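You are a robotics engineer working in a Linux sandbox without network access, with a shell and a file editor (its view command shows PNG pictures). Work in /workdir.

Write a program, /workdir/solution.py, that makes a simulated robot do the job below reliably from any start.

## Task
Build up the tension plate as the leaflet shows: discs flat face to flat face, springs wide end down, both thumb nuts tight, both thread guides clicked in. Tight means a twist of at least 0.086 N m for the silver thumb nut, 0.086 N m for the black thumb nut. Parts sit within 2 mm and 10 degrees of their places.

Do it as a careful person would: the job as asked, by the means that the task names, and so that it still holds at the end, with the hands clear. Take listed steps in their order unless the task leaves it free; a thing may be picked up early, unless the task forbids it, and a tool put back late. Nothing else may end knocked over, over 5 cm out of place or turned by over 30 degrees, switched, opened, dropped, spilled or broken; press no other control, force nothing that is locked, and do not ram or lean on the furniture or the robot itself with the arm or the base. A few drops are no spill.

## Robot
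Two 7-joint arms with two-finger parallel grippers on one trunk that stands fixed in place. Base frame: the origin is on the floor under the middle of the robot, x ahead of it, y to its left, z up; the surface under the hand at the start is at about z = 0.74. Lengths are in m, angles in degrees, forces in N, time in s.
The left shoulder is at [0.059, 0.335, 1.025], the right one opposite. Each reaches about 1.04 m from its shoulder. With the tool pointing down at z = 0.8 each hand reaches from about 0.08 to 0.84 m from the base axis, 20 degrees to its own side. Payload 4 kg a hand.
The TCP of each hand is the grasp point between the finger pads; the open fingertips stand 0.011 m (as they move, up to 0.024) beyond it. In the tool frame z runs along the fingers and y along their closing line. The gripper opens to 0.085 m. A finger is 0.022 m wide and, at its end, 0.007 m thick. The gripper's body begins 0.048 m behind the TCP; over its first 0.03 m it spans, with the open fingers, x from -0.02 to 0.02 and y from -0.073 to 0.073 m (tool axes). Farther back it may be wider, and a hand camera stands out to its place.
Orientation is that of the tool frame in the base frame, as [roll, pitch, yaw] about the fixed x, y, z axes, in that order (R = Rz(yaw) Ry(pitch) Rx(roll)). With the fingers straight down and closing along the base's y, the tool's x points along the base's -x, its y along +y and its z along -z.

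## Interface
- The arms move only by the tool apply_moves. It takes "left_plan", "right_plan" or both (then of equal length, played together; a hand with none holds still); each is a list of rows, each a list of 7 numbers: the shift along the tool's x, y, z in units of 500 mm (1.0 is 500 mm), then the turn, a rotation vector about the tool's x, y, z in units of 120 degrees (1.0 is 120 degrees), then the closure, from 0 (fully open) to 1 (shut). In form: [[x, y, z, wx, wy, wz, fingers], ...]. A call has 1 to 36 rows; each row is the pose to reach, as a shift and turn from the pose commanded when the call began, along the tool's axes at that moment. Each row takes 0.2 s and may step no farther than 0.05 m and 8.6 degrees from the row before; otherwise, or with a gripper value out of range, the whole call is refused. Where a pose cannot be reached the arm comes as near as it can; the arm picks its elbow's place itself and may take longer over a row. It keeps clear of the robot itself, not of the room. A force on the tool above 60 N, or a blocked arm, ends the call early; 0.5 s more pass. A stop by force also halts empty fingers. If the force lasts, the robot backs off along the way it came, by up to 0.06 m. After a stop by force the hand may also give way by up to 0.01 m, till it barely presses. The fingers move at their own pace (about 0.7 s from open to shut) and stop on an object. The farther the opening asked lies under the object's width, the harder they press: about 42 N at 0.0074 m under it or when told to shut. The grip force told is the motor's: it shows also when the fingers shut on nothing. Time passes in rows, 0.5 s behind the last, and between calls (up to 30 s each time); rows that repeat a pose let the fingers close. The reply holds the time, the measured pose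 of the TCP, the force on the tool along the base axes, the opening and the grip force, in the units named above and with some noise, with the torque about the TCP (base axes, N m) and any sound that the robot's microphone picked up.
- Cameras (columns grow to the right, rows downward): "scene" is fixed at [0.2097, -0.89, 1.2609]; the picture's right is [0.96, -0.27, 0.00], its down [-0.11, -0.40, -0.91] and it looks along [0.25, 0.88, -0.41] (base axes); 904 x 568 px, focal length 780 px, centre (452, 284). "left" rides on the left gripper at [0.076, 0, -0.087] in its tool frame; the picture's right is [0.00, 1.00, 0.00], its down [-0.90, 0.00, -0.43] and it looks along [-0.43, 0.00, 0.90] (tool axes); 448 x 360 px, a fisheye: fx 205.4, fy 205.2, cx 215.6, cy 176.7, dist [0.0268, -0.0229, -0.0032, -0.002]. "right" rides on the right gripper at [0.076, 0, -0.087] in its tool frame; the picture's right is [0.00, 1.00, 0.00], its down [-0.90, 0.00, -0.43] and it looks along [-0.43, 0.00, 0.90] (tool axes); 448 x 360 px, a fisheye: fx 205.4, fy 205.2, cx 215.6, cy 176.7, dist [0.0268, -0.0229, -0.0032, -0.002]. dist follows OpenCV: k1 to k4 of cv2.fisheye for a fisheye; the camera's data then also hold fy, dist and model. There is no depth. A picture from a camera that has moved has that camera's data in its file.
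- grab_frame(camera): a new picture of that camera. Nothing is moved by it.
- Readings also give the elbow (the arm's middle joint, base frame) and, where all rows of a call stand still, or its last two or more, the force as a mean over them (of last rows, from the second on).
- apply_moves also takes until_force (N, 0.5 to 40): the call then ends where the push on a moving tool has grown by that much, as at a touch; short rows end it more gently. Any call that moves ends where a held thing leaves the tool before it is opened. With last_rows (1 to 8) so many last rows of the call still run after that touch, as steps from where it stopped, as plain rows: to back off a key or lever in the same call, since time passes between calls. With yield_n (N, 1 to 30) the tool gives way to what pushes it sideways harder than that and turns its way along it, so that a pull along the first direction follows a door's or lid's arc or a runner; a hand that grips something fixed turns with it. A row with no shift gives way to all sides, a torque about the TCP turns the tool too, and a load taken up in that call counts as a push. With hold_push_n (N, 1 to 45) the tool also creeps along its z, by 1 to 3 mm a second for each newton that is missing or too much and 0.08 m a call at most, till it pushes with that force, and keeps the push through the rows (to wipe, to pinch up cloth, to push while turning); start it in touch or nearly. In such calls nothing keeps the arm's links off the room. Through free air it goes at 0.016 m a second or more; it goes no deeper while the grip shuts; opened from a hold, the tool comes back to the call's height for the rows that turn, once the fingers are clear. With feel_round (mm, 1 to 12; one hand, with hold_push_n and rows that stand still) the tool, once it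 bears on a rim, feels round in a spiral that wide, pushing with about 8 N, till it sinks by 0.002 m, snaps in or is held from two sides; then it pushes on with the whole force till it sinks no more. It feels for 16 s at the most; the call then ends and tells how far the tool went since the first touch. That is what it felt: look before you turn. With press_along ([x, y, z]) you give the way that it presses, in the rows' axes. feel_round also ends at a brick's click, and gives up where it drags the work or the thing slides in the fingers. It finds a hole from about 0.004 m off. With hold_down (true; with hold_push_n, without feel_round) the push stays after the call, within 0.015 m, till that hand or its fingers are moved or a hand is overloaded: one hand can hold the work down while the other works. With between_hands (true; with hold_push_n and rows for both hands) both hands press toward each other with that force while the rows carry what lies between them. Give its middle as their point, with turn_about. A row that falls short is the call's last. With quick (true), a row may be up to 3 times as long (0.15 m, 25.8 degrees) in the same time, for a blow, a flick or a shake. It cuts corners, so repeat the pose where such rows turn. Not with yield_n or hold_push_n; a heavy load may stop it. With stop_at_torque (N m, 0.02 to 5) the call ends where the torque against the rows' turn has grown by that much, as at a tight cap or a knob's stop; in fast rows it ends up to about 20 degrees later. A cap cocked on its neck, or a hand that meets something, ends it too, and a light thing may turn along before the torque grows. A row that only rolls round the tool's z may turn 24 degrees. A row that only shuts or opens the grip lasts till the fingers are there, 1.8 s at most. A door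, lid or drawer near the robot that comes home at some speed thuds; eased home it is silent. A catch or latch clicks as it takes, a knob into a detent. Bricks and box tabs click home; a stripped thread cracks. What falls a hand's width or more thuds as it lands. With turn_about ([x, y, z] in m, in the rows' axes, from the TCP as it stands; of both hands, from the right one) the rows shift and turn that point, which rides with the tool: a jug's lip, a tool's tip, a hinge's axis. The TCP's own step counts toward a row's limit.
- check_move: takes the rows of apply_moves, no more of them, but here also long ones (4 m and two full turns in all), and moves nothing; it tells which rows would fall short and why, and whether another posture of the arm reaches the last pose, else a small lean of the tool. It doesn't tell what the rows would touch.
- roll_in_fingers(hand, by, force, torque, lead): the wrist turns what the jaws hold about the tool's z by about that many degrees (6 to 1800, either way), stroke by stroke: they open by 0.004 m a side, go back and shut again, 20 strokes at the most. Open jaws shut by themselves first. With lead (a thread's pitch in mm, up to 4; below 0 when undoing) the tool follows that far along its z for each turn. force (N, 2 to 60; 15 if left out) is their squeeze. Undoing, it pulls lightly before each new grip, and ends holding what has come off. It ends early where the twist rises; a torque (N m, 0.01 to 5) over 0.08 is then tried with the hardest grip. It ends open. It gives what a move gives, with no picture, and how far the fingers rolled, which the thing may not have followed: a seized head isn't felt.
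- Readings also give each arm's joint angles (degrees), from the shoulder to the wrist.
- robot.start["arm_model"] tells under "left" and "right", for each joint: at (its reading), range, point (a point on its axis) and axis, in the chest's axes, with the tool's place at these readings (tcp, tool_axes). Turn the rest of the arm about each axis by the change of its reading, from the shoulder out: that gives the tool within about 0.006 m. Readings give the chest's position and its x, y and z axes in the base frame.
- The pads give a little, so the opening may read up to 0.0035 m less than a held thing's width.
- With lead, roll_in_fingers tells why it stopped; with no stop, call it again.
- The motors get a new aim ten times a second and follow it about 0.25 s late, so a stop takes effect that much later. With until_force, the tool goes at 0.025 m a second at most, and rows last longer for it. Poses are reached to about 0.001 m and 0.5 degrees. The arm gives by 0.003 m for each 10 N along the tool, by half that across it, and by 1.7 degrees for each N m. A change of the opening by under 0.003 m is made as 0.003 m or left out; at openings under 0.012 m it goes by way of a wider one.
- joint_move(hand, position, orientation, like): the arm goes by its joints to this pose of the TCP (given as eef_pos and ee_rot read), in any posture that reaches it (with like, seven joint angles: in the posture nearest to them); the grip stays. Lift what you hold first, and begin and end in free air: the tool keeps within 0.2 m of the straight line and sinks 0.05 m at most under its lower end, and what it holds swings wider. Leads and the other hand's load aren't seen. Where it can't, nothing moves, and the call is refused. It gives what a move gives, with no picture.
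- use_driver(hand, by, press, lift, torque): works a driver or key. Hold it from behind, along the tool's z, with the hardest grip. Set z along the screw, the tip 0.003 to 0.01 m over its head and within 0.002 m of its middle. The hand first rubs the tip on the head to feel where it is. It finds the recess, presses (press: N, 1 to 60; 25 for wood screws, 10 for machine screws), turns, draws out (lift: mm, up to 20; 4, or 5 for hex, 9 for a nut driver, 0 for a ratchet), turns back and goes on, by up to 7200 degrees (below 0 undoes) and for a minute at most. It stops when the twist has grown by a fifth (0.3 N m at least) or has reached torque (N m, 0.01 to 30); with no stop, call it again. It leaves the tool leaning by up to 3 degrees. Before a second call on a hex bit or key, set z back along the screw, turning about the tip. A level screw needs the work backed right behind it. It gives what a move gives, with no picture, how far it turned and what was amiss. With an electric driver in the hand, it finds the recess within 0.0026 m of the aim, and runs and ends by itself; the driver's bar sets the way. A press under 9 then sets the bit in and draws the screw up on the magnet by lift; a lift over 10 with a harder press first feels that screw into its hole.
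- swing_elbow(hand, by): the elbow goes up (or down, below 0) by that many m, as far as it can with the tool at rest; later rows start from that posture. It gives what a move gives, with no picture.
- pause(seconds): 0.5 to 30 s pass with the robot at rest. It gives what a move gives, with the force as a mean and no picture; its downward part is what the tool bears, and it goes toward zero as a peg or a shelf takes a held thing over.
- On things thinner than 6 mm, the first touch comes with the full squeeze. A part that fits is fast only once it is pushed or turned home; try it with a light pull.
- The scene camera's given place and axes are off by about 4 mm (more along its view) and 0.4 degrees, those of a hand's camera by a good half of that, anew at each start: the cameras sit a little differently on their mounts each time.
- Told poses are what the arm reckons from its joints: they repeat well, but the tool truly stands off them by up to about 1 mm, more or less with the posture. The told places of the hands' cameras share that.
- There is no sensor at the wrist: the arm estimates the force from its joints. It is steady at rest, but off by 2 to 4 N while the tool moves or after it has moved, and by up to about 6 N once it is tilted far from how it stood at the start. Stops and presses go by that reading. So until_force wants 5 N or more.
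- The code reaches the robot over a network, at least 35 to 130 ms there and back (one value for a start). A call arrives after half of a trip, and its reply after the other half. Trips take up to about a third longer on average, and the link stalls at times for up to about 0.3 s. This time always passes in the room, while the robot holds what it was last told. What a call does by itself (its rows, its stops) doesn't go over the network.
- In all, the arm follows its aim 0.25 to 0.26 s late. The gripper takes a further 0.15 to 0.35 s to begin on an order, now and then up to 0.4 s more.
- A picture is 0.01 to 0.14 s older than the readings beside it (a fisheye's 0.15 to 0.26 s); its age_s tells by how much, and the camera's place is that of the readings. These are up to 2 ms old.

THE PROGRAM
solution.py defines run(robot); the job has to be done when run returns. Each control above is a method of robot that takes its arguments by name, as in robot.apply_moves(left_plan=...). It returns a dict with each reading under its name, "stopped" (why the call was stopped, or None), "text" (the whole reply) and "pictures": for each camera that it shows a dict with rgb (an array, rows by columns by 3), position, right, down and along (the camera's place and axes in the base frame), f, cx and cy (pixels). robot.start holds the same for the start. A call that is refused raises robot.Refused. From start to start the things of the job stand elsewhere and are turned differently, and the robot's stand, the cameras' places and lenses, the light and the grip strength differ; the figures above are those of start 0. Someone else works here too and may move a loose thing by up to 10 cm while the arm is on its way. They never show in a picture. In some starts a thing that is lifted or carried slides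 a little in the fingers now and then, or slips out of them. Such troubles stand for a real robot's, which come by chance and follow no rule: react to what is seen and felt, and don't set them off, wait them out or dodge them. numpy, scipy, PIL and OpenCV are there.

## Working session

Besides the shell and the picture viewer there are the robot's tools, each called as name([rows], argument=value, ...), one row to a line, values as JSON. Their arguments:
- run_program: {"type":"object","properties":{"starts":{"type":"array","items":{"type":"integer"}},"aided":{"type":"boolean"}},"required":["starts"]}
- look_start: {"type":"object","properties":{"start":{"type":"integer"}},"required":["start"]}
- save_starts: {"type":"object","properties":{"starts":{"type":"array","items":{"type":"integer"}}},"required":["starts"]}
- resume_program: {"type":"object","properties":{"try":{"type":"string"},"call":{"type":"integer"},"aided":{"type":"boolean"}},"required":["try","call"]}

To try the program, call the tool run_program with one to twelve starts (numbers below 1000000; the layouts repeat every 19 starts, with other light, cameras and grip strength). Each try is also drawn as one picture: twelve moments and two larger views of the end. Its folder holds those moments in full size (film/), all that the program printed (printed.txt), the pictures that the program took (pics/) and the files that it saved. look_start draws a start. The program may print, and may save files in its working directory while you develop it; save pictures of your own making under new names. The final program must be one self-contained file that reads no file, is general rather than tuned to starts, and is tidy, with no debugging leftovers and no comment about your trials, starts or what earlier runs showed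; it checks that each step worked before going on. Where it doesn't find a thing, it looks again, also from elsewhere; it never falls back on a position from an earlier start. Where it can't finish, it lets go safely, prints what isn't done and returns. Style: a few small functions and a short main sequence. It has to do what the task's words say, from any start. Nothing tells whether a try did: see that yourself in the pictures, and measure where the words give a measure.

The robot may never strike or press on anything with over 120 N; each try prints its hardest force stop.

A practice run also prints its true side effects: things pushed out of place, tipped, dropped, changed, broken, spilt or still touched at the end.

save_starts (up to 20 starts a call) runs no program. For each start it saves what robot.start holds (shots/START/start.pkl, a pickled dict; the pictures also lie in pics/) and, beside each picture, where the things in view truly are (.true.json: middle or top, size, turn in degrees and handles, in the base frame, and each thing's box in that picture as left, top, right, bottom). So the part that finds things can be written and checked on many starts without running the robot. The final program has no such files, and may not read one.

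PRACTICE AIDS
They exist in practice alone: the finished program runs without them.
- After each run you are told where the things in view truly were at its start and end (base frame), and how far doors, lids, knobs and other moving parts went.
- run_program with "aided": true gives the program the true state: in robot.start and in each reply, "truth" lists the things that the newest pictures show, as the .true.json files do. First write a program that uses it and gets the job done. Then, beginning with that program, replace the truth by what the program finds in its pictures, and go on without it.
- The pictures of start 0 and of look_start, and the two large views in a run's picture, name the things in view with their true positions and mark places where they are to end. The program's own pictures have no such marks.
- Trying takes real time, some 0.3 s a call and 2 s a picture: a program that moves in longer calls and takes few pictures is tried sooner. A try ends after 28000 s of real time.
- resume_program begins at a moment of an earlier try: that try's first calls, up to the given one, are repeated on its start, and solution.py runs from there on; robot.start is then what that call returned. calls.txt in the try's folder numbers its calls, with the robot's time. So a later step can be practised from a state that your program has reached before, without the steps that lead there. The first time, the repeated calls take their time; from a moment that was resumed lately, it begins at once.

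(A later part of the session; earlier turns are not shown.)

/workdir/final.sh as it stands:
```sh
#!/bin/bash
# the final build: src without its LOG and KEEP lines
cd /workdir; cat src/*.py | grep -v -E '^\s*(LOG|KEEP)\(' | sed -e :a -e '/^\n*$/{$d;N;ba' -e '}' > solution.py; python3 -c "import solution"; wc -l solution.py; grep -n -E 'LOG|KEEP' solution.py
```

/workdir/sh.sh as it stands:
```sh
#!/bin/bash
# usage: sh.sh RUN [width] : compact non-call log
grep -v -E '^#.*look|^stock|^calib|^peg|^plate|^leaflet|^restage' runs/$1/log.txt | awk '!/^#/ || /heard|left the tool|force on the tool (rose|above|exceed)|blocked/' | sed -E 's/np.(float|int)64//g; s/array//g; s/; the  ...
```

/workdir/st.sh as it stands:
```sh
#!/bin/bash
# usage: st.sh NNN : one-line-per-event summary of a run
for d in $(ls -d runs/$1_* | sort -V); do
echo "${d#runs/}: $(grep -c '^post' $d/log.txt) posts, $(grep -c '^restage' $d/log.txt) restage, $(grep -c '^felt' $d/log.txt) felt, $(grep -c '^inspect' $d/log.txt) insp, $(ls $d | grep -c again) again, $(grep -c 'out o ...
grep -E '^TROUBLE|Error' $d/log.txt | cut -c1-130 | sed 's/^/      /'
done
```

run_program(starts=[38,81,106,110,112,113,79,85,100,125,69,77])

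```text
start 38: the program ran to its end; ended at 1585 s after 674 calls; force stops 0; side effects: none; picture: runs/040_start38/film.png
truly, at the start (base frame, m): white felt washer middle [0.369, 0.244, 0.762], turned 93.0 degrees; small tension disc middle [0.372, 0.188, 0.759], turned 93.0 degrees; small tension disc middle [0.375, 0.132, 0.762], turned 93.0 degrees; small spring seat middle [0.378, 0.077, 0.762], turned 93.0 degrees; small beehive spring middle [0.5, 0.238, 0.747], turned -151.0 degrees; blue spacer barrel middle [0.647, -0.376, 0.745], turned -175.0 degrees; red felt washer middle [0.369, -0.13, 0.762], turned 115.0 degrees; large tension disc middle [0.393, -0.181, 0.759], turned 115.0 degrees; large tension disc middle [0.416, -0.231, 0.762], turned 115.0 degrees; large spring seat middle [0.44, -0.282, 0.762], turned 115.0 degrees; large beehive spring middle [0.619, -0.293, 0.749], turned -65.0 degrees; silver thumb nut middle [0.562, 0.316, 0.748], turned -129.0 degrees; thread guide middle [0.611, 0.31, 0.747], turned -135.0 degrees; black thumb nut middle [0.565, -0.181, 0.748], turned 149.0 degrees; thread guide middle [0.567, -0.093, 0.755], turned -104.0 degrees; peg board middle [0.403, 0.162, 0.752], turned -87.0 degrees
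truly, at the end (base frame, m): small tension disc middle [0.529, -0.016, 0.778], turned 88.0 degrees; small tension disc middle [0.53, -0.017, 0.783], turned 88.0 degrees; small spring seat middle [0.53, -0.017, 0.785], turned 86.0 degrees; small beehive spring middle [0.53, -0.017, 0.794], turned -155.0 degrees; blue spacer barrel middle [0.53, -0.083, 0.779], turned -174.0 degrees; large tension disc middle [0.53, -0.083, 0.788], turned 117.0 degrees; large tension disc middle [0.53, -0.083, 0.793], turned 117.0 degrees; large spring seat middle [0.53, -0.082, 0.795], turned 110.0 degrees; large beehive spring middle [0.53, -0.083, 0.806], turned 99.0 degrees; silver thumb nut middle [0.53, -0.017, 0.809], turned -129.0 degrees; thread guide middle [0.53, 0.032, 0.779], turned 84.0 degrees; black thumb nut middle [0.53, -0.083, 0.823], turned -82.0 degrees; thread guide middle [0.53, -0.132, 0.779], turned -77.0 degrees; peg board middle [0.432, -0.193, 0.752], turned -65.0 degrees; peg board middle [0.403, 0.162, 0.752], turned -87.0 degrees

start 81: the program ran to its end; ended at 1868 s after 858 calls; force stops 0; side effects: none; picture: runs/040_start81/film.png
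truly, at the start (base frame, m): white felt washer middle [0.353, 0.446, 0.762], turned 92.0 degrees; small tension disc middle [0.355, 0.39, 0.759], turned 92.0 degrees; small tension disc middle [0.356, 0.334, 0.762], turned 92.0 degrees; small spring seat middle [0.358, 0.278, 0.762], turned 92.0 degrees; small beehive spring middle [0.249, 0.424, 0.747], turned -113.0 degrees; blue spacer barrel middle [0.388, 0.072, 0.753], turned -24.0 degrees; red felt washer middle [0.355, -0.032, 0.762], turned 62.0 degrees; large tension disc middle [0.329, -0.081, 0.759], turned 62.0 degrees; large tension disc middle [0.302, -0.131, 0.762], turned 62.0 degrees; large spring seat middle [0.276, -0.18, 0.762], turned 62.0 degrees; large beehive spring middle [0.337, 0.077, 0.749], turned 131.0 degrees; silver thumb nut middle [0.288, 0.375, 0.748], turned -167.0 degrees; thread guide middle [0.33, 0.208, 0.747], turned 116.0 degrees; black thumb nut middle [0.41, -0.138, 0.752], turned -94.0 degrees; thread guide middle [0.444, -0.299, 0.747], turned -46.0 degrees; leaflet middle [0.557, 0.11, 0.887], turned -91.0 degrees
truly, at the end (base frame, m): small tension disc middle [0.43, 0.133, 0.778], turned 91.0 degrees; small tension disc middle [0.43, 0.133, 0.783], turned 90.0 degrees; small spring seat middle [0.43, 0.133, 0.785], turned 92.0 degrees; small beehive spring middle [0.43, 0.133, 0.794], turned -159.0 degrees; blue spacer barrel middle [0.43, 0.067, 0.779], turned 68.0 degrees; large tension disc middle [0.43, 0.067, 0.788], turned 60.0 degrees; large tension disc middle [0.43, 0.067, 0.793], turned 60.0 degrees; large spring seat middle [0.43, 0.067, 0.795], turned 71.0 degrees; large beehive spring middle [0.43, 0.067, 0.806], turned 130.0 degrees; silver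 thumb nut middle [0.43, 0.133, 0.809], turned -171.0 degrees; thread guide middle [0.43, 0.182, 0.779], turned 89.0 degrees; black thumb nut middle [0.43, 0.067, 0.823], turned 120.0 degrees; thread guide middle [0.43, 0.018, 0.779], turned -115.0 degrees; peg board middle [0.385, 0.363, 0.752], turned -88.0 degrees; peg board middle [0.342, -0.12, 0.752], turned -118.0 degrees; leaflet middle [0.557, 0.11, 0.887], turned -91.0 degrees

start 106: the program ran to its end; ended at 2124 s after 935 calls; force stops 0; side effects: none; picture: runs/040_start106/film.png
truly, at the start (base frame, m): white felt washer middle [0.395, 0.284, 0.762], turned 90.0 degrees; small tension disc middle [0.395, 0.228, 0.759], turned 90.0 degrees; small tension disc middle [0.395, 0.172, 0.762], turned 90.0 degrees; small spring seat middle [0.395, 0.116, 0.762], turned 90.0 degrees; small beehive spring middle [0.596, 0.245, 0.747], turned -59.0 degrees; blue spacer barrel middle [0.295, -0.367, 0.745], turned -144.0 degrees; red felt washer middle [0.373, -0.197, 0.762], turned 99.0 degrees; large tension disc middle [0.382, -0.253, 0.759], turned 99.0 degrees; large tension disc middle [0.391, -0.308, 0.762], turned 99.0 degrees; large spring seat middle [0.4, -0.363, 0.762], turned 99.0 degrees; large beehive spring middle [0.329, -0.022, 0.749], turned 8.0 degrees; silver thumb nut middle [0.297, 0.169, 0.748], turned -49.0 degrees; thread guide middle [0.562, -0.051, 0.746], turned -51.0 degrees; black thumb nut middle [0.382, -0.039, 0.748], turned 162.0 degrees; thread guide middle [0.63, -0.3, 0.747], turned 159.0 degrees; peg board middle [0.425, 0.2, 0.752], turned -90.0 degrees
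truly, at the end (base frame, m): small tension disc middle [0.48, -0.017, 0.778], turned 89.0 degrees; small tension disc middle [0.48, -0.017, 0.783], turned 89.0 degrees; small spring seat middle [0.48, -0.017, 0.785], turned 89.0 degrees; small beehive spring middle [0.48, -0.017, 0.794], turned -25.0 degrees; blue spacer barrel middle [0.481, -0.083, 0.779], turned -145.0 degrees; large tension disc middle [0.48, -0.082, 0.788], turned 95.0 degrees; large tension disc middle [0.48, -0.082, 0.793], turned 96.0 degrees; large spring seat middle [0.48, -0.083, 0.795], turned 100.0 degrees; large beehive spring middle [0.48, -0.083, 0.806], turned 10.0 degrees; silver thumb nut middle [0.48, -0.017, 0.809], turned -57.0 degrees; thread guide middle [0.48, 0.032, 0.779], turned -101.0 degrees; black thumb nut middle [0.48, -0.083, 0.823], turned -89.0 degrees; thread guide middle [0.48, -0.132, 0.779], turned -25.0 degrees; peg board middle [0.416, -0.276, 0.752], turned -81.0 degrees; peg board middle [0.425, 0.2, 0.752], turned -90.0 degrees

start 110: the program ran to its end; ended at 1871 s after 820 calls; force stops 0; side effects: none; picture: runs/040_start110/film.png
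truly, at the start (base frame, m): white felt washer middle [0.448, 0.222, 0.762], turned 88.0 degrees; small tension disc middle [0.447, 0.166, 0.759], turned 88.0 degrees; small tension disc middle [0.445, 0.11, 0.762], turned 88.0 degrees; small spring seat middle [0.443, 0.054, 0.762], turned 88.0 degrees; small beehive spring middle [0.354, -0.044, 0.747], turned 122.0 degrees; blue spacer barrel middle [0.431, -0.108, 0.745], turned -143.0 degrees; red felt washer middle [0.46, -0.248, 0.762], turned 95.0 degrees; large tension disc middle [0.464, -0.304, 0.759], turned 95.0 degrees; large tension disc middle [0.469, -0.36, 0.762], turned 95.0 degrees; large spring seat middle [0.473, -0.416, 0.762], turned 95.0 degrees; silver thumb nut middle [0.573, -0.04, 0.756], turned 172.0 degrees; thread guide middle [0.559, 0.295, 0.747], turned -92.0 degrees; black thumb nut middle [0.596, -0.488, 0.748], turned 91.0 degrees; thread guide middle [0.407, -0.48, 0.747], turned -23.0 degrees; peg board middle [0.476, 0.137, 0.752], turned -92.0 degrees; peg board middle [0.496, -0.33, 0.752], turned -85.0 degrees
truly, at the end (base frame, m): small tension disc middle [0.53, -0.066, 0.778], turned 90.0 degrees; small tension disc middle [0.53, -0.066, 0.783], turned 90.0 degrees; small spring seat middle [0.53, -0.066, 0.785], turned 90.0 degrees; small beehive spring middle [0.53, -0.067, 0.794], turned 113.0 degrees; blue spacer barrel middle [0.53, -0.133, 0.779], turned -145.0 degrees; large tension disc middle [0.53, -0.133, 0.788], turned 90.0 degrees; large tension disc middle [0.53, -0.133, 0.793], turned 90.0 degrees; large spring seat middle [0.529, -0.133, 0.795], turned 96.0 degrees; large beehive spring middle [0.53, -0.133, 0.806], turned -67.0 degrees;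 silver thumb nut middle [0.53, -0.067, 0.809], turned -108.0 degrees; thread guide middle [0.53, -0.018, 0.779], turned 88.0 degrees; black thumb nut middle [0.53, -0.133, 0.823], turned -106.0 degrees; thread guide middle [0.53, -0.182, 0.779], turned -88.0 degrees; peg board middle [0.496, -0.33, 0.752], turned -85.0 degrees; peg board middle [0.476, 0.137, 0.752], turned -92.0 degrees

start 112: the program ran to its end; ended at 1854 s after 741 calls; force stops 0; side effects: none; picture: runs/040_start112/film.png
truly, at the start (base frame, m): white felt washer middle [0.448, 0.373, 0.762], turned 97.0 degrees; small tension disc middle [0.455, 0.318, 0.759], turned 97.0 degrees; small tension disc middle [0.461, 0.262, 0.762], turned 97.0 degrees; small spring seat middle [0.468, 0.207, 0.762], turned 97.0 degrees; small beehive spring middle [0.624, 0.245, 0.747], turned -161.0 degrees; blue spacer barrel middle [0.531, -0.218, 0.745], turned 4.0 degrees; red felt washer middle [0.363, -0.093, 0.762], turned 94.0 degrees; large tension disc middle [0.367, -0.149, 0.759], turned 94.0 degrees; large tension disc middle [0.371, -0.205, 0.762], turned 94.0 degrees; large spring seat middle [0.375, -0.26, 0.762], turned 94.0 degrees; large beehive spring middle [0.578, 0.131, 0.749], turned 123.0 degrees; silver thumb nut middle [0.472, 0.072, 0.75], turned 88.0 degrees; thread guide middle [0.502, 0.144, 0.747], turned 52.0 degrees; black thumb nut middle [0.532, -0.296, 0.748], turned -71.0 degrees; thread guide middle [0.543, -0.138, 0.747], turned 60.0 degrees; peg board middle [0.488, 0.294, 0.752], turned -83.0 degrees
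truly, at the end (base frame, m): small tension disc middle [0.53, 0.033, 0.778], turned 90.0 degrees; small tension disc middle [0.53, 0.033, 0.783], turned 79.0 degrees; small spring seat middle [0.53, 0.033, 0.785], turned 98.0 degrees; small beehive spring middle [0.53, 0.032, 0.794], turned 22.0 degrees; blue spacer barrel middle [0.53, -0.034, 0.779], turned 5.0 degrees; large tension disc middle [0.529, -0.033, 0.788], turned 85.0 degrees; large tension disc middle [0.529, -0.033, 0.793], turned 85.0 degrees; large spring seat middle [0.53, -0.033, 0.795], turned 88.0 degrees; large beehive spring middle [0.53, -0.033, 0.806], turned -177.0 degrees; silver thumb nut middle [0.53, 0.033, 0.809], turned -109.0 degrees; thread guide middle [0.53, 0.082, 0.779], turned 89.0 degrees; black thumb nut middle [0.53, -0.033, 0.823], turned 99.0 degrees; thread guide middle [0.53, -0.082, 0.779], turned -106.0 degrees; peg board middle [0.488, 0.294, 0.752], turned -83.0 degrees; peg board middle [0.399, -0.175, 0.752], turned -86.0 degrees

start 113: the program ran to its end; ended at 1826 s after 774 calls; force stops 0; side effects: none; picture: runs/040_start113/film.png
truly, at the start (base frame, m): white felt washer middle [0.374, 0.306, 0.762], turned 80.0 degrees; small tension disc middle [0.365, 0.251, 0.759], turned 80.0 degrees; small tension disc middle [0.355, 0.196, 0.762], turned 80.0 degrees; small spring seat middle [0.346, 0.141, 0.762], turned 80.0 degrees; small beehive spring middle [0.366, 0.073, 0.747], turned 36.0 degrees; blue spacer barrel middle [0.304, -0.275, 0.745], turned -161.0 degrees; red felt washer middle [0.416, -0.246, 0.762], turned 79.0 degrees; large tension disc middle [0.406, -0.301, 0.759], turned 79.0 degrees; large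 tension disc middle [0.395, -0.356, 0.762], turned 79.0 degrees; large spring seat middle [0.384, -0.411, 0.762], turned 79.0 degrees; large beehive spring middle [0.308, -0.002, 0.749], turned -85.0 degrees; silver thumb nut middle [0.244, 0.049, 0.748], turned 65.0 degrees; thread guide middle [0.597, 0.218, 0.747], turned -131.0 degrees; black thumb nut middle [0.483, -0.01, 0.752], turned -100.0 degrees; thread guide middle [0.347, -0.081, 0.747], turned -27.0 degrees; leaflet middle [0.584, -0.05, 0.887], turned -90.0 degrees
truly, at the end (base frame, m): small tension disc middle [0.429, -0.017, 0.778], turned 84.0 degrees; small tension disc middle [0.429, -0.017, 0.783], turned 84.0 degrees; small spring seat middle [0.43, -0.017, 0.785], turned 75.0 degrees; small beehive spring middle [0.43, -0.017, 0.794], turned 31.0 degrees; blue spacer barrel middle [0.43, -0.083, 0.779], turned -156.0 degrees; large tension disc middle [0.43, -0.083, 0.788], turned 82.0 degrees; large tension disc middle [0.43, -0.083, 0.793], turned 82.0 degrees; large spring seat middle [0.43, -0.083, 0.795], turned 82.0 degrees; large beehive spring middle [0.429, -0.083, 0.806], turned -84.0 degrees; silver thumb nut middle [0.43, -0.017, 0.809], turned 63.0 degrees; thread guide middle [0.43, 0.032, 0.779], turned -30.0 degrees; black thumb nut middle [0.43, -0.083, 0.823], turned -90.0 degrees; thread guide middle [0.43, -0.132, 0.779], turned -93.0 degrees; peg board middle [0.43, -0.335, 0.752], turned -101.0 degrees; peg board middle [0.39, 0.219, 0.752], turned -100.0 degrees

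start 79: the program ran to its end; ended at 1829 s after 789 calls; force stops 0; side effects: none; picture: runs/040_start79/film.png
truly, at the start (base frame, m): white felt washer middle [0.498, 0.333, 0.762], turned 86.0 degrees; small tension disc middle [0.493, 0.277, 0.759], turned 86.0 degrees; small tension disc middle [0.489, 0.222, 0.762], turned 86.0 degrees; small spring seat middle [0.485, 0.166, 0.762], turned 86.0 degrees; small beehive spring middle [0.343, 0.018, 0.747], turned -120.0 degrees; blue spacer barrel middle [0.373, -0.351, 0.745], turned -174.0 degrees; red felt washer middle [0.445, -0.216, 0.762], turned 90.0 degrees; large tension disc middle [0.445, -0.272, 0.759], turned 90.0 degrees; large tension disc middle [0.445, -0.328, 0.762], turned 90.0 degrees; large spring seat middle [0.445, -0.384, 0.762], turned 90.0 degrees; large beehive spring middle [0.667, -0.395, 0.749], turned -59.0 degrees; silver thumb nut middle [0.444, 0.054, 0.748], turned 157.0 degrees; thread guide middle [0.496, 0.025, 0.755], turned -91.0 degrees; black thumb nut middle [0.577, -0.255, 0.748], turned -160.0 degrees; thread guide middle [0.605, -0.471, 0.747], turned -177.0 degrees; leaflet middle [0.684, -0.05, 0.887], turned -90.0 degrees
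truly, at the end (base frame, m): small tension disc middle [0.53, -0.016, 0.778], turned 90.0 degrees; small tension disc middle [0.53, -0.017, 0.783], turned 90.0 degrees; small spring seat middle [0.53, -0.017, 0.785], turned 90.0 degrees; small beehive spring middle [0.53, -0.017, 0.794], turned -114.0 degrees; blue spacer barrel middle [0.53, -0.083, 0.779], turned -173.0 degrees; large tension disc middle [0.53, -0.082, 0.788], turned 90.0 degrees; large tension disc middle [0.53, -0.082, 0.793], turned 90.0 degrees; large spring seat middle [0.53, -0.083, 0.795], turned 97.0 degrees; large beehive spring middle [0.53, -0.083, 0.806], turned -114.0 degrees; silver thumb nut middle [0.53, -0.017, 0.809], turned 150.0 degrees; thread guide middle [0.53, 0.032, 0.779], turned -9.0 degrees; black thumb nut middle [0.53, -0.083, 0.823], turned 39.0 degrees; thread guide middle [0.53, -0.132, 0.779], turned -91.0 degrees; peg board middle [0.475, -0.3, 0.752], turned -90.0 degrees; peg board middle [0.521, 0.247, 0.752], turned -94.0 degrees

start 85: the program ran to its end; ended at 1594 s after 671 calls; force stops 0; side effects: none; picture: runs/040_start85/film.png
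truly, at the start (base frame, m): white felt washer middle [0.543, 0.307, 0.762], turned 89.0 degrees; small tension disc middle [0.541, 0.251, 0.759], turned 89.0 degrees; small tension disc middle [0.54, 0.195, 0.762], turned 89.0 degrees; small spring seat middle [0.538, 0.139, 0.762], turned 89.0 degrees; small beehive spring middle [0.443, 0.207, 0.747], turned -105.0 degrees; blue spacer barrel middle [0.483, -0.169, 0.745], turned -38.0 degrees; red felt washer middle [0.52, -0.227, 0.762], turned 89.0 degrees; large tension disc middle [0.519, -0.283, 0.759], turned 89.0 degrees; large tension disc middle [0.518, -0.339, 0.762], turned 89.0 degrees; large spring seat middle [0.517, -0.395, 0.762], turned 89.0 degrees; large beehive spring middle [0.421, -0.2, 0.749], turned 1.0 degrees; silver thumb nut middle [0.64, -0.101, 0.748], turned 39.0 degrees; thread guide middle [0.542, -0.086, 0.755], turned -82.0 degrees; black thumb nut middle [0.454, -0.439, 0.748], turned -114.0 degrees; thread guide middle [0.443, -0.081, 0.747], turned 20.0 degrees; peg board middle [0.548, -0.312, 0.752], turned -91.0 degrees
truly, at the end (base frame, m): small tension disc middle [0.58, -0.016, 0.778], turned 90.0 degrees; small tension disc middle [0.58, -0.016, 0.783], turned 90.0 degrees; small spring seat middle [0.58, -0.017, 0.785], turned 89.0 degrees; small beehive spring middle [0.58, -0.017, 0.794], turned -112.0 degrees; blue spacer barrel middle [0.58, -0.083, 0.779], turned -36.0 degrees; large tension disc middle [0.58, -0.083, 0.788], turned 90.0 degrees; large tension disc middle [0.58, -0.083, 0.793], turned 90.0 degrees; large spring seat middle [0.581, -0.083, 0.795], turned 89.0 degrees; large beehive spring middle [0.58, -0.083, 0.806], turned 1.0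 degrees; silver thumb nut middle [0.58, -0.017, 0.809], turned 3.0 degrees; thread guide middle [0.58, -0.132, 0.779], turned -97.0 degrees; black thumb nut middle [0.58, -0.083, 0.823], turned 44.0 degrees; thread guide middle [0.58, 0.032, 0.779], turned 90.0 degrees; peg board middle [0.548, -0.312, 0.752], turned -91.0 degrees; peg board middle [0.57, 0.222, 0.752], turned -91.0 degrees

start 100: the program ran to its end; ended at 1906 s after 870 calls; force stops 0; side effects: none; picture: runs/040_start100/film.png
truly, at the start (base frame, m): white felt washer middle [0.354, 0.446, 0.762], turned 92.0 degrees; small tension disc middle [0.355, 0.39, 0.759], turned 92.0 degrees; small tension disc middle [0.357, 0.334, 0.762], turned 92.0 degrees; small spring seat middle [0.358, 0.278, 0.762], turned 92.0 degrees; small beehive spring middle [0.249, 0.424, 0.747], turned -113.0 degrees; blue spacer barrel middle [0.388, 0.071, 0.753], turned -24.0 degrees; red felt washer middle [0.355, -0.032, 0.762], turned 62.0 degrees; large tension disc middle [0.329, -0.082, 0.759], turned 62.0 degrees; large tension disc middle [0.302, -0.131, 0.762], turned 62.0 degrees; large spring seat middle [0.276, -0.18, 0.762], turned 62.0 degrees; large beehive spring middle [0.337, 0.077, 0.749], turned 131.0 degrees; silver thumb nut middle [0.288, 0.375, 0.748], turned -167.0 degrees; thread guide middle [0.33, 0.208, 0.747], turned 116.0 degrees; black thumb nut middle [0.41, -0.138, 0.752], turned -95.0 degrees; thread guide middle [0.444, -0.299, 0.747], turned -46.0 degrees; leaflet middle [0.557, 0.11, 0.887], turned -91.0 degrees
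truly, at the end (base frame, m): small tension disc middle [0.43, 0.133, 0.778], turned 90.0 degrees; small tension disc middle [0.43, 0.133, 0.783], turned 90.0 degrees; small spring seat middle [0.43, 0.133, 0.785], turned 91.0 degrees; small beehive spring middle [0.43, 0.132, 0.794], turned -156.0 degrees; blue spacer barrel middle [0.43, 0.067, 0.779], turned 67.0 degrees; large tension disc middle [0.43, 0.067, 0.788], turned 52.0 degrees; large tension disc middle [0.431, 0.067, 0.793], turned 60.0 degrees; large spring seat middle [0.43, 0.067, 0.795], turned 68.0 degrees; large beehive spring middle [0.43, 0.067, 0.806], turned 130.0 degrees; silver thumb nut middle [0.43, 0.133, 0.809], turned -168.0 degrees; thread guide middle [0.43, 0.182, 0.779], turned 64.0 degrees; black thumb nut middle [0.43, 0.067, 0.823], turned -169.0 degrees; thread guide middle [0.43, 0.018, 0.779], turned -91.0 degrees; peg board middle [0.386, 0.362, 0.752], turned -88.0 degrees; peg board middle [0.342, -0.12, 0.752], turned -118.0 degrees; leaflet middle [0.557, 0.11, 0.887], turned -91.0 degrees

start 125: the program ran to its end; ended at 1932 s after 835 calls; force stops 0; side effects: none; picture: runs/040_start125/film.png
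truly, at the start (base frame, m): white felt washer middle [0.395, 0.284, 0.762], turned 90.0 degrees; small tension disc middle [0.395, 0.228, 0.759], turned 90.0 degrees; small tension disc middle [0.395, 0.172, 0.762], turned 90.0 degrees; small spring seat middle [0.395, 0.116, 0.762], turned 90.0 degrees; small beehive spring middle [0.596, 0.245, 0.747], turned -59.0 degrees; blue spacer barrel middle [0.295, -0.367, 0.745], turned -144.0 degrees; red felt washer middle [0.373, -0.197, 0.762], turned 99.0 degrees; large tension disc middle [0.382, -0.253, 0.759], turned 99.0 degrees; large tension disc middle [0.391, -0.308, 0.762], turned 99.0 degrees; large spring seat middle [0.4, -0.363, 0.762], turned 99.0 degrees; large beehive spring middle [0.329, -0.022, 0.749], turned 8.0 degrees; silver thumb nut middle [0.297, 0.169, 0.748], turned -49.0 degrees; thread guide middle [0.562, -0.051, 0.746], turned -51.0 degrees; black thumb nut middle [0.382, -0.039, 0.748], turned 162.0 degrees; thread guide middle [0.63, -0.3, 0.747], turned 159.0 degrees; peg board middle [0.425, 0.2, 0.752], turned -90.0 degrees
truly, at the end (base frame, m): small tension disc middle [0.479, -0.017, 0.778], turned 90.0 degrees; small tension disc middle [0.48, -0.017, 0.783], turned 90.0 degrees; small spring seat middle [0.48, -0.017, 0.785], turned 95.0 degrees; small beehive spring middle [0.48, -0.016, 0.794], turned -23.0 degrees; blue spacer barrel middle [0.481, -0.083, 0.779], turned -147.0 degrees; large tension disc middle [0.48, -0.083, 0.788], turned 96.0 degrees; large tension disc middle [0.48, -0.083, 0.793], turned 96.0 degrees; large spring seat middle [0.48, -0.083, 0.795], turned 104.0 degrees; large beehive spring middle [0.48, -0.083, 0.806], turned 15.0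 degrees; silver thumb nut middle [0.48, -0.017, 0.809], turned -31.0 degrees; thread guide middle [0.48, -0.132, 0.779], turned 0.0 degrees; black thumb nut middle [0.48, -0.083, 0.823], turned -91.0 degrees; thread guide middle [0.48, 0.032, 0.779], turned 144.0 degrees; peg board middle [0.416, -0.276, 0.752], turned -81.0 degrees; peg board middle [0.425, 0.2, 0.752], turned -90.0 degrees

start 69: the program ran to its end; ended at 1594 s after 668 calls; force stops 0; side effects: none; picture: runs/040_start69/film.png
truly, at the start (base frame, m): white felt washer middle [0.389, 0.302, 0.762], turned 99.0 degrees; small tension disc middle [0.398, 0.247, 0.759], turned 99.0 degrees; small tension disc middle [0.407, 0.192, 0.762], turned 99.0 degrees; small spring seat middle [0.416, 0.136, 0.762], turned 99.0 degrees; small beehive spring middle [0.453, 0.381, 0.747], turned -39.0 degrees; blue spacer barrel middle [0.358, -0.185, 0.745], turned -169.0 degrees; red felt washer middle [0.47, -0.22, 0.762], turned 92.0 degrees; large tension disc middle [0.472, -0.276, 0.759], turned 92.0 degrees; large tension disc middle [0.473, -0.332, 0.762], turned 92.0 degrees; large spring seat middle [0.475, -0.388, 0.762], turned 92.0 degrees; large beehive spring middle [0.514, -0.161, 0.749], turned 2.0 degrees; silver thumb nut middle [0.404, -0.144, 0.748], turned 35.0 degrees; thread guide middle [0.397, -0.097, 0.747], turned -15.0 degrees; black thumb nut middle [0.362, -0.287, 0.748], turned 168.0 degrees; thread guide middle [0.389, -0.374, 0.747], turned -101.0 degrees; peg board middle [0.502, -0.303, 0.752], turned -88.0 degrees
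truly, at the end (base frame, m): small tension disc middle [0.53, -0.017, 0.778], turned 100.0 degrees; small tension disc middle [0.53, -0.017, 0.783], turned 100.0 degrees; small spring seat middle [0.53, -0.017, 0.785], turned 103.0 degrees; small beehive spring middle [0.53, -0.017, 0.794], turned -39.0 degrees; blue spacer barrel middle [0.53, -0.083, 0.779], turned -168.0 degrees; large tension disc middle [0.53, -0.083, 0.788], turned 90.0 degrees; large tension disc middle [0.529, -0.083, 0.793], turned 93.0 degrees; large spring seat middle [0.529, -0.083, 0.795], turned 93.0 degrees; large beehive spring middle [0.529, -0.083, 0.806], turned 3.0 degrees; silver thumb nut middle [0.53, -0.017, 0.809], turned 85.0 degrees; thread guide middle [0.53, -0.132, 0.779], turned -90.0 degrees; black thumb nut middle [0.53, -0.083, 0.823], turned -24.0 degrees; thread guide middle [0.53, 0.032, 0.779], turned 67.0 degrees; peg board middle [0.502, -0.303, 0.752], turned -88.0 degrees; peg board middle [0.432, 0.224, 0.752], turned -81.0 degrees

start 77: the program ran to its end; ended at 1540 s after 644 calls; force stops 0; side effects: none; picture: runs/040_start77/film.png
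truly, at the start (base frame, m): white felt washer middle [0.405, 0.416, 0.762], turned 101.0 degrees; small tension disc middle [0.416, 0.361, 0.759], turned 101.0 degrees; small tension disc middle [0.426, 0.306, 0.762], turned 101.0 degrees; small spring seat middle [0.436, 0.251, 0.762], turned 101.0 degrees; small beehive spring middle [0.33, 0.265, 0.747], turned -5.0 degrees; blue spacer barrel middle [0.384, 0.065, 0.745], turned 41.0 degrees; red felt washer middle [0.42, -0.11, 0.762], turned 92.0 degrees; large tension disc middle [0.422, -0.166, 0.759], turned 92.0 degrees; large tension disc middle [0.424, -0.222, 0.762], turned 92.0 degrees; large spring seat middle [0.426, -0.278, 0.762], turned 92.0 degrees; large beehive spring middle [0.599, -0.317, 0.749], turned -44.0 degrees; silver thumb nut middle [0.323, 0.054, 0.748], turned 60.0 degrees; thread guide middle [0.361, 0.132, 0.747], turned 104.0 degrees; black thumb nut middle [0.355, -0.211, 0.748], turned 108.0 degrees; thread guide middle [0.319, -0.069, 0.747], turned 7.0 degrees; leaflet middle [0.62, 0.048, 0.887], turned -86.0 degrees
truly, at the end (base frame, m): small tension disc middle [0.48, 0.083, 0.778], turned 97.0 degrees; small tension disc middle [0.48, 0.083, 0.783], turned 97.0 degrees; small spring seat middle [0.48, 0.083, 0.785], turned 100.0 degrees; small beehive spring middle [0.48, 0.083, 0.794], turned -7.0 degrees; blue spacer barrel middle [0.48, 0.017, 0.779], turned 41.0 degrees; large tension disc middle [0.48, 0.017, 0.788], turned 90.0 degrees; large tension disc middle [0.48, 0.017, 0.793], turned 90.0 degrees; large spring seat middle [0.48, 0.017, 0.795], turned 100.0 degrees; large beehive spring middle [0.48, 0.017, 0.806], turned -43.0 degrees; silver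 thumb nut middle [0.48, 0.083, 0.809], turned 61.0 degrees; thread guide middle [0.48, 0.132, 0.779], turned 90.0 degrees; black thumb nut middle [0.48, 0.017, 0.823], turned -78.0 degrees; thread guide middle [0.48, -0.032, 0.779], turned -89.0 degrees; peg board middle [0.45, 0.339, 0.752], turned -79.0 degrees; peg board middle [0.453, -0.193, 0.752], turned -88.0 degrees; orange heel lift middle [0.341, -0.76, 0.744], turned -84.0 degrees
```

```bash
cd /workdir; ./st.sh 040; grep -c SHORT runs/040_*/log.txt | grep -v ':0'; cat runs/040_*/printed.txt | head; df -h /workdir | tail -1
```

```text
040_start38: 15 posts, 1 restage, 5 felt, 16 insp, 0 again, 0 short, 0 thud, t=#674 t=1585 END cpu 51.38
040_start69: 15 posts, 1 restage, 2 felt, 16 insp, 0 again, 0 short, 0 thud, t=#668 t=1593 END cpu 41.99
040_start77: 15 posts, 0 restage, 2 felt, 15 insp, 0 again, 1 short, 0 thud, t=#644 t=1540 END cpu 41.20
040_start79: 15 posts, 2 restage, 7 felt, 21 insp, 1 again, 0 short, 0 thud, t=#789 t=1829 END cpu 85.71
040_start81: 16 posts, 3 restage, 0 felt, 19 insp, 1 again, 7 short, 0 thud, t=#858 t=1868 END cpu 68.18
      TROUBLE the right hand did not get there (out of reach)
040_start85: 15 posts, 1 restage, 3 felt, 16 insp, 0 again, 0 short, 0 thud, t=#671 t=1593 END cpu 43.92
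040_start100: 16 posts, 3 restage, 7 felt, 19 insp, 1 again, 7 short, 0 thud, t=#870 t=1905 END cpu 73.80
      TROUBLE the right hand did not get there (out of reach)
040_start106: 18 posts, 5 restage, 2 felt, 23 insp, 3 again, 2 short, 0 thud, t=#935 t=2124 END cpu 146.3
      TROUBLE the fingers did not close on the thread guide
      TROUBLE the fingers did not close on the thread guide
      TROUBLE the fingers did not close on the thread guide
040_start110: 16 posts, 1 restage, 2 felt, 21 insp, 2 again, 0 short, 0 thud, t=#820 t=1871 END cpu 98.70
      TROUBLE the large beehive spring turned in the fingers
040_start112: 15 posts, 2 restage, 9 felt, 20 insp, 0 again, 0 short, 0 thud, t=#741 t=1854 END cpu 71.92
040_start113: 16 posts, 2 restage, 4 felt, 18 insp, 1 again, 2 short, 0 thud, t=#774 t=1826 END cpu 62.68
      TROUBLE the left hand did not get there (stopped in row 22 (left hand): the held thing left the tool; the commanded pose is now th
040_start125: 16 posts, 2 restage, 5 felt, 21 insp, 2 again, 4 short, 1 thud, t=#835 t=1932 END cpu 105.9
      TROUBLE the right hand did not get there (stopped in row 18 (right hand): the held thing left the tool; the commanded pose is now 
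runs/040_start100/log.txt:1
runs/040_start125/log.txt:1
runs/040_start81/log.txt:1
/dev/vda        252G   19G   63G  24% /
```

```bash
cd /workdir; grep -B9 -A1 "TROUBLE" runs/040_start81/log.txt | cut -c1-330; echo; ./sh.sh 040_start106 170 | sed -n '5,48p'
```

```text
#164 t=297.8 apply r n=3  [0.4619, -0.3165, 0.7903] [180.0, 24.9, -46.3] F [-1.8, -0.3, 0.2] w 0.0274 0.1 j [14, 51, 39, 96, -43, 72, -2] 
#165 t=300.6 apply r n=11 {'until_force': 9} [0.4543, -0.3094, 0.7677] [179.9, 24.9, -46.3] F [-1.6, -0.5, 1.2] w 0.0274 0.0 j [14, 53, 38, 99, -44, 69, -1] 
#166 t=302.1 apply r n=3  [0.4543, -0.3094, 0.7677] [179.9, 24.9, -46.3] F [-1.6, -0.4, 1.2] w 0.0129 21.1 j [14, 53, 38, 99, -44, 69, -1] 
width 12.9 13.0
#167 t=304.2 apply r n=8  [0.4614, -0.3166, 0.7898] [179.9, 24.9, -46.3] F [-2.1, 0.9, 0.9] w 0.0129 21.1 j [14, 51, 39, 97, -43, 73, -2] 
#168 check_move {} right hand would fall short: row 5, 6 (row 5: joint 4 at its end (1 is at the shoulder); short by 0.005 m and 2.0 degrees; another posture of the arm reaches the last pose)
#169 check_move {} every row is in reach
carry 105.0
#170 t=309.4 apply r n=24  [0.3924, -0.1017, 0.8455] [-179.8, -36.7, 47.1] F [0.0, 0.8, -0.4] w 0.0129 20.4 j [-12, 36, -49, 145, -26, -28, 51] right hand out of reach, approached as far as the arm can: row 20 (row 20: joint 4 at its end (1 is at the shoulder); short by 0.014 m and 7.0 degrees)
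TROUBLE the right hand did not get there (out of reach)
#171 check_move {} right hand would fall short: row 3 (row 3: joint 4 at its end (1 is at the shoulder); short by 0.011 m and 0.0 degrees; another posture of the arm reaches the last pose)

carry 75.0
over -90 -0.0
sunk 47.7 of 47.5
post -1.4 0.7 +1.0
===== thread guide at the right hole
inspect thread guide [147.3 -250.4 6.5] 0.4 -> [147.8 -250.6 6.5] [-0.9 0.3 0.] 0.4
grip right [142.8, -264.2, 23.8], yaw=-110, tilt=-50, lean=0 o40.0 False
width 25.8 26.0
carry 140.0
inspect thread guide [-140.0 -19.6 7.0] 1.0 -> [-139.4 -19.5 6.5] [-0.4 0.8 0.] 0.6
grip right [-146.3, -6.6, 27.5], yaw=-61.8, tilt=25, lean=0.0 o26.9 False
width 12.9 13.0
carry 75.0
over -90 -64.9
sunk 7.3 of 7
#198 w 0.0 25.8 heard: snap | stopped in row 13 right hand: the force on the tool changed by as much as was asked
proud 0.5 True
post 0.0 0.3 +0.5
===== thread guide at the left hole
inspect thread guide [81.6 -0.7 6.4] 0.4 -> [81.0 -1.1 6.4] [-0.7 -0.6 0.] 0.4
grip right [65.2, -14.0, 29.7], yaw=-140, tilt=-30, lean=0 o18.7 False
#231 w 0.0 25.5 stopped in row 3 right hand: the held thing left the tool
width 0.0 13.0
TROUBLE the fingers did not close on the thread guide
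post 0.0 0.0 +0.0
inspect thread guide [57.7 31.1 6.5] 0.4 -> [57.2 31.2 6.4] [-0.6 -0.7 0.] 0.4
grip left [52.7, 25.8, 33.4], yaw=30, tilt=0, lean=0 o28.3 False
width 0.0 13.0
TROUBLE the fingers did not close on the thread guide
post 0.0 0.0 +0.5
inspect thread guide [58. 17.2 13.] 0.3 -> [62.7 21.6 6.4] [-0.8 -0.5 0.] 0.5
grip left [56.7, 18.1, 33.4], yaw=30, tilt=0, lean=0 o20.9 False
width 0.0 13.0
TROUBLE the fingers did not close on the thread guide
post 0.0 0.0 +0.0
inspect thread guide [63.3 20.5 6.4] 0.3 -> [63.0 20.9 6.4] [-0.8 -0.4 0.] 0.4
inspect thread guide [-103.6 -206.5 24.4] 0.2 -> large tension disc [-99.4 -203.0 19.9] [0. 0. -1.] 0.6
inspect thread guide [106.5 282.2 13.] 0.1 -> small beehive spring [116.6 294.3 7.] [0. 0. 1.] 0.5
inspect thread guide [-4.2 35.2 40.5] 0.1 -> [-20.7 29.6 40.5] [-0. -1. 0.] 0.1
grip left [60.2, 18.8, 26.8], yaw=20, tilt=10, lean=0 o21.5 False
width 13.2 13.0
carry 105.0
inspect thread guide [-140.3 -20.2 6.9] 1.0 -> [-141.0 -19.7 6.5] [-0. -1. 0.] 0.5
grip left [-141.1 , -34.3, 27.5], yaw=89.7, tilt=25, lean=0.0 o26.9 False
```

```bash
cd /workdir && ./sh.sh 040_start125 190 | grep -B12 -A16 "TROUBLE"; grep -B4 -A3 "thud" runs/040_start125/log.txt | cut -c1-300
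```

```text
grip right [-184.1, -316.5, 25.6], yaw=-90, tilt=0, lean=0.0 o37.9 False
width 23.5 24.0
carry 75.0
over -90 -0.0
sunk 47.5 of 47.5
post -1.4 0.6 +0.5
===== thread guide at the right hole
inspect thread guide [76.0 -6.0 13.] 0.3 -> [81.7 -0.6 6.3] [-0.7 -0.6 0.] 0.3
grip right [65.9, -13.7, 29.6], yaw=-140, tilt=-30, lean=0 o21.1 False
width 11.6 13.0
carry 140.0
#169 w 0.0 17.4 heard: thud | stopped in row 18 right hand: the held thing left the tool
TROUBLE the right hand did not get there stopped in row 18 right hand: the held thing left the tool
post 0.0 0.0 +1.0
inspect thread guide [-219.6 -39. 6.5] 0.4 -> [-218.7 -38.7 6.5] [0.9 0.1 0.] 0.5
grip right [-204.4, -35.9, 27.5], yaw=-168.9, tilt=25, lean=0.0 o26.9 False
width 12.8 13.0
carry 75.0
over -90 -64.9
sunk 4.4 of 7
#249 w 0.0 11.0 heard: snap | stopped in row 14 right hand: the force on the tool changed by as much as was asked
proud -0.0 True
post 0.0 0.3 +1.0
===== thread guide at the left hole
inspect thread guide [143.5 -248. 13.] 0.3 -> [150.2 -249.5 6.5] [-0.9 0.3 0.] 0.5
grip right [146.8, -255.4, 25.5], yaw=-120, tilt=-40, lean=0 o41.7 False
width 26.4 26.0
carry 140.0
inspect thread guide [-139.9 -20.2 7.] 1.0 -> [-139.9 -18.8 6.5] [-0.4 -0.9 0.] 0.4
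#166 t=311.1 apply r n=8  [0.5368, -0.0719, 0.7911] [-179.9, -29.8, 40.2] F [-0.6, 0.7, 1.1] w 0.0116 20.6 j [8, 42, -22, 116, -42, -7, 62] 
#167 check_move {} every row is in reach
carry 140.0
#168 t=316.6 apply r n=24  [0.403, -0.0714, 0.8796] [-179.9, 0.3, 120.9] F [1.6, 0.4, 0.1] w 0.0116 20.6 j [40, 28, 4, 104, -2, 48, 86] 
#169 t=320.6 apply r n=21  [0.3608, -0.0697, 0.8128] [180.0, -30.0, -180.0] F [-0.8, 0.5, -0.9] w 0.0 17.4 j [20, 49, -17, 89, -4, 69, 148] heard: thud | stopped in row 18 (right hand): the held thing left the tool; the commanded pose is now the measured one
TROUBLE the right hand did not get there (stopped in row 18 (right hand): the held thing left the tool; the commanded pose is now the measured one)
#170 t=322.4 apply r n=6  [0.3606, -0.0696, 0.8798] [180.0, -29.8, 179.9] F [0.0, 0.3, -1.9] w 0.0 16.7 j [19, 43, -18, 86, -4, 77, 147] 
#171 t=327.4 apply r n=22  [0.4558, -0.1278, 0.84] [179.9, 30.0, 170.1] F [2.1, -0.6, 1.6] w 0.0848 0.0 j [69, 32, 35, 127, 42, 8, 88] 
```

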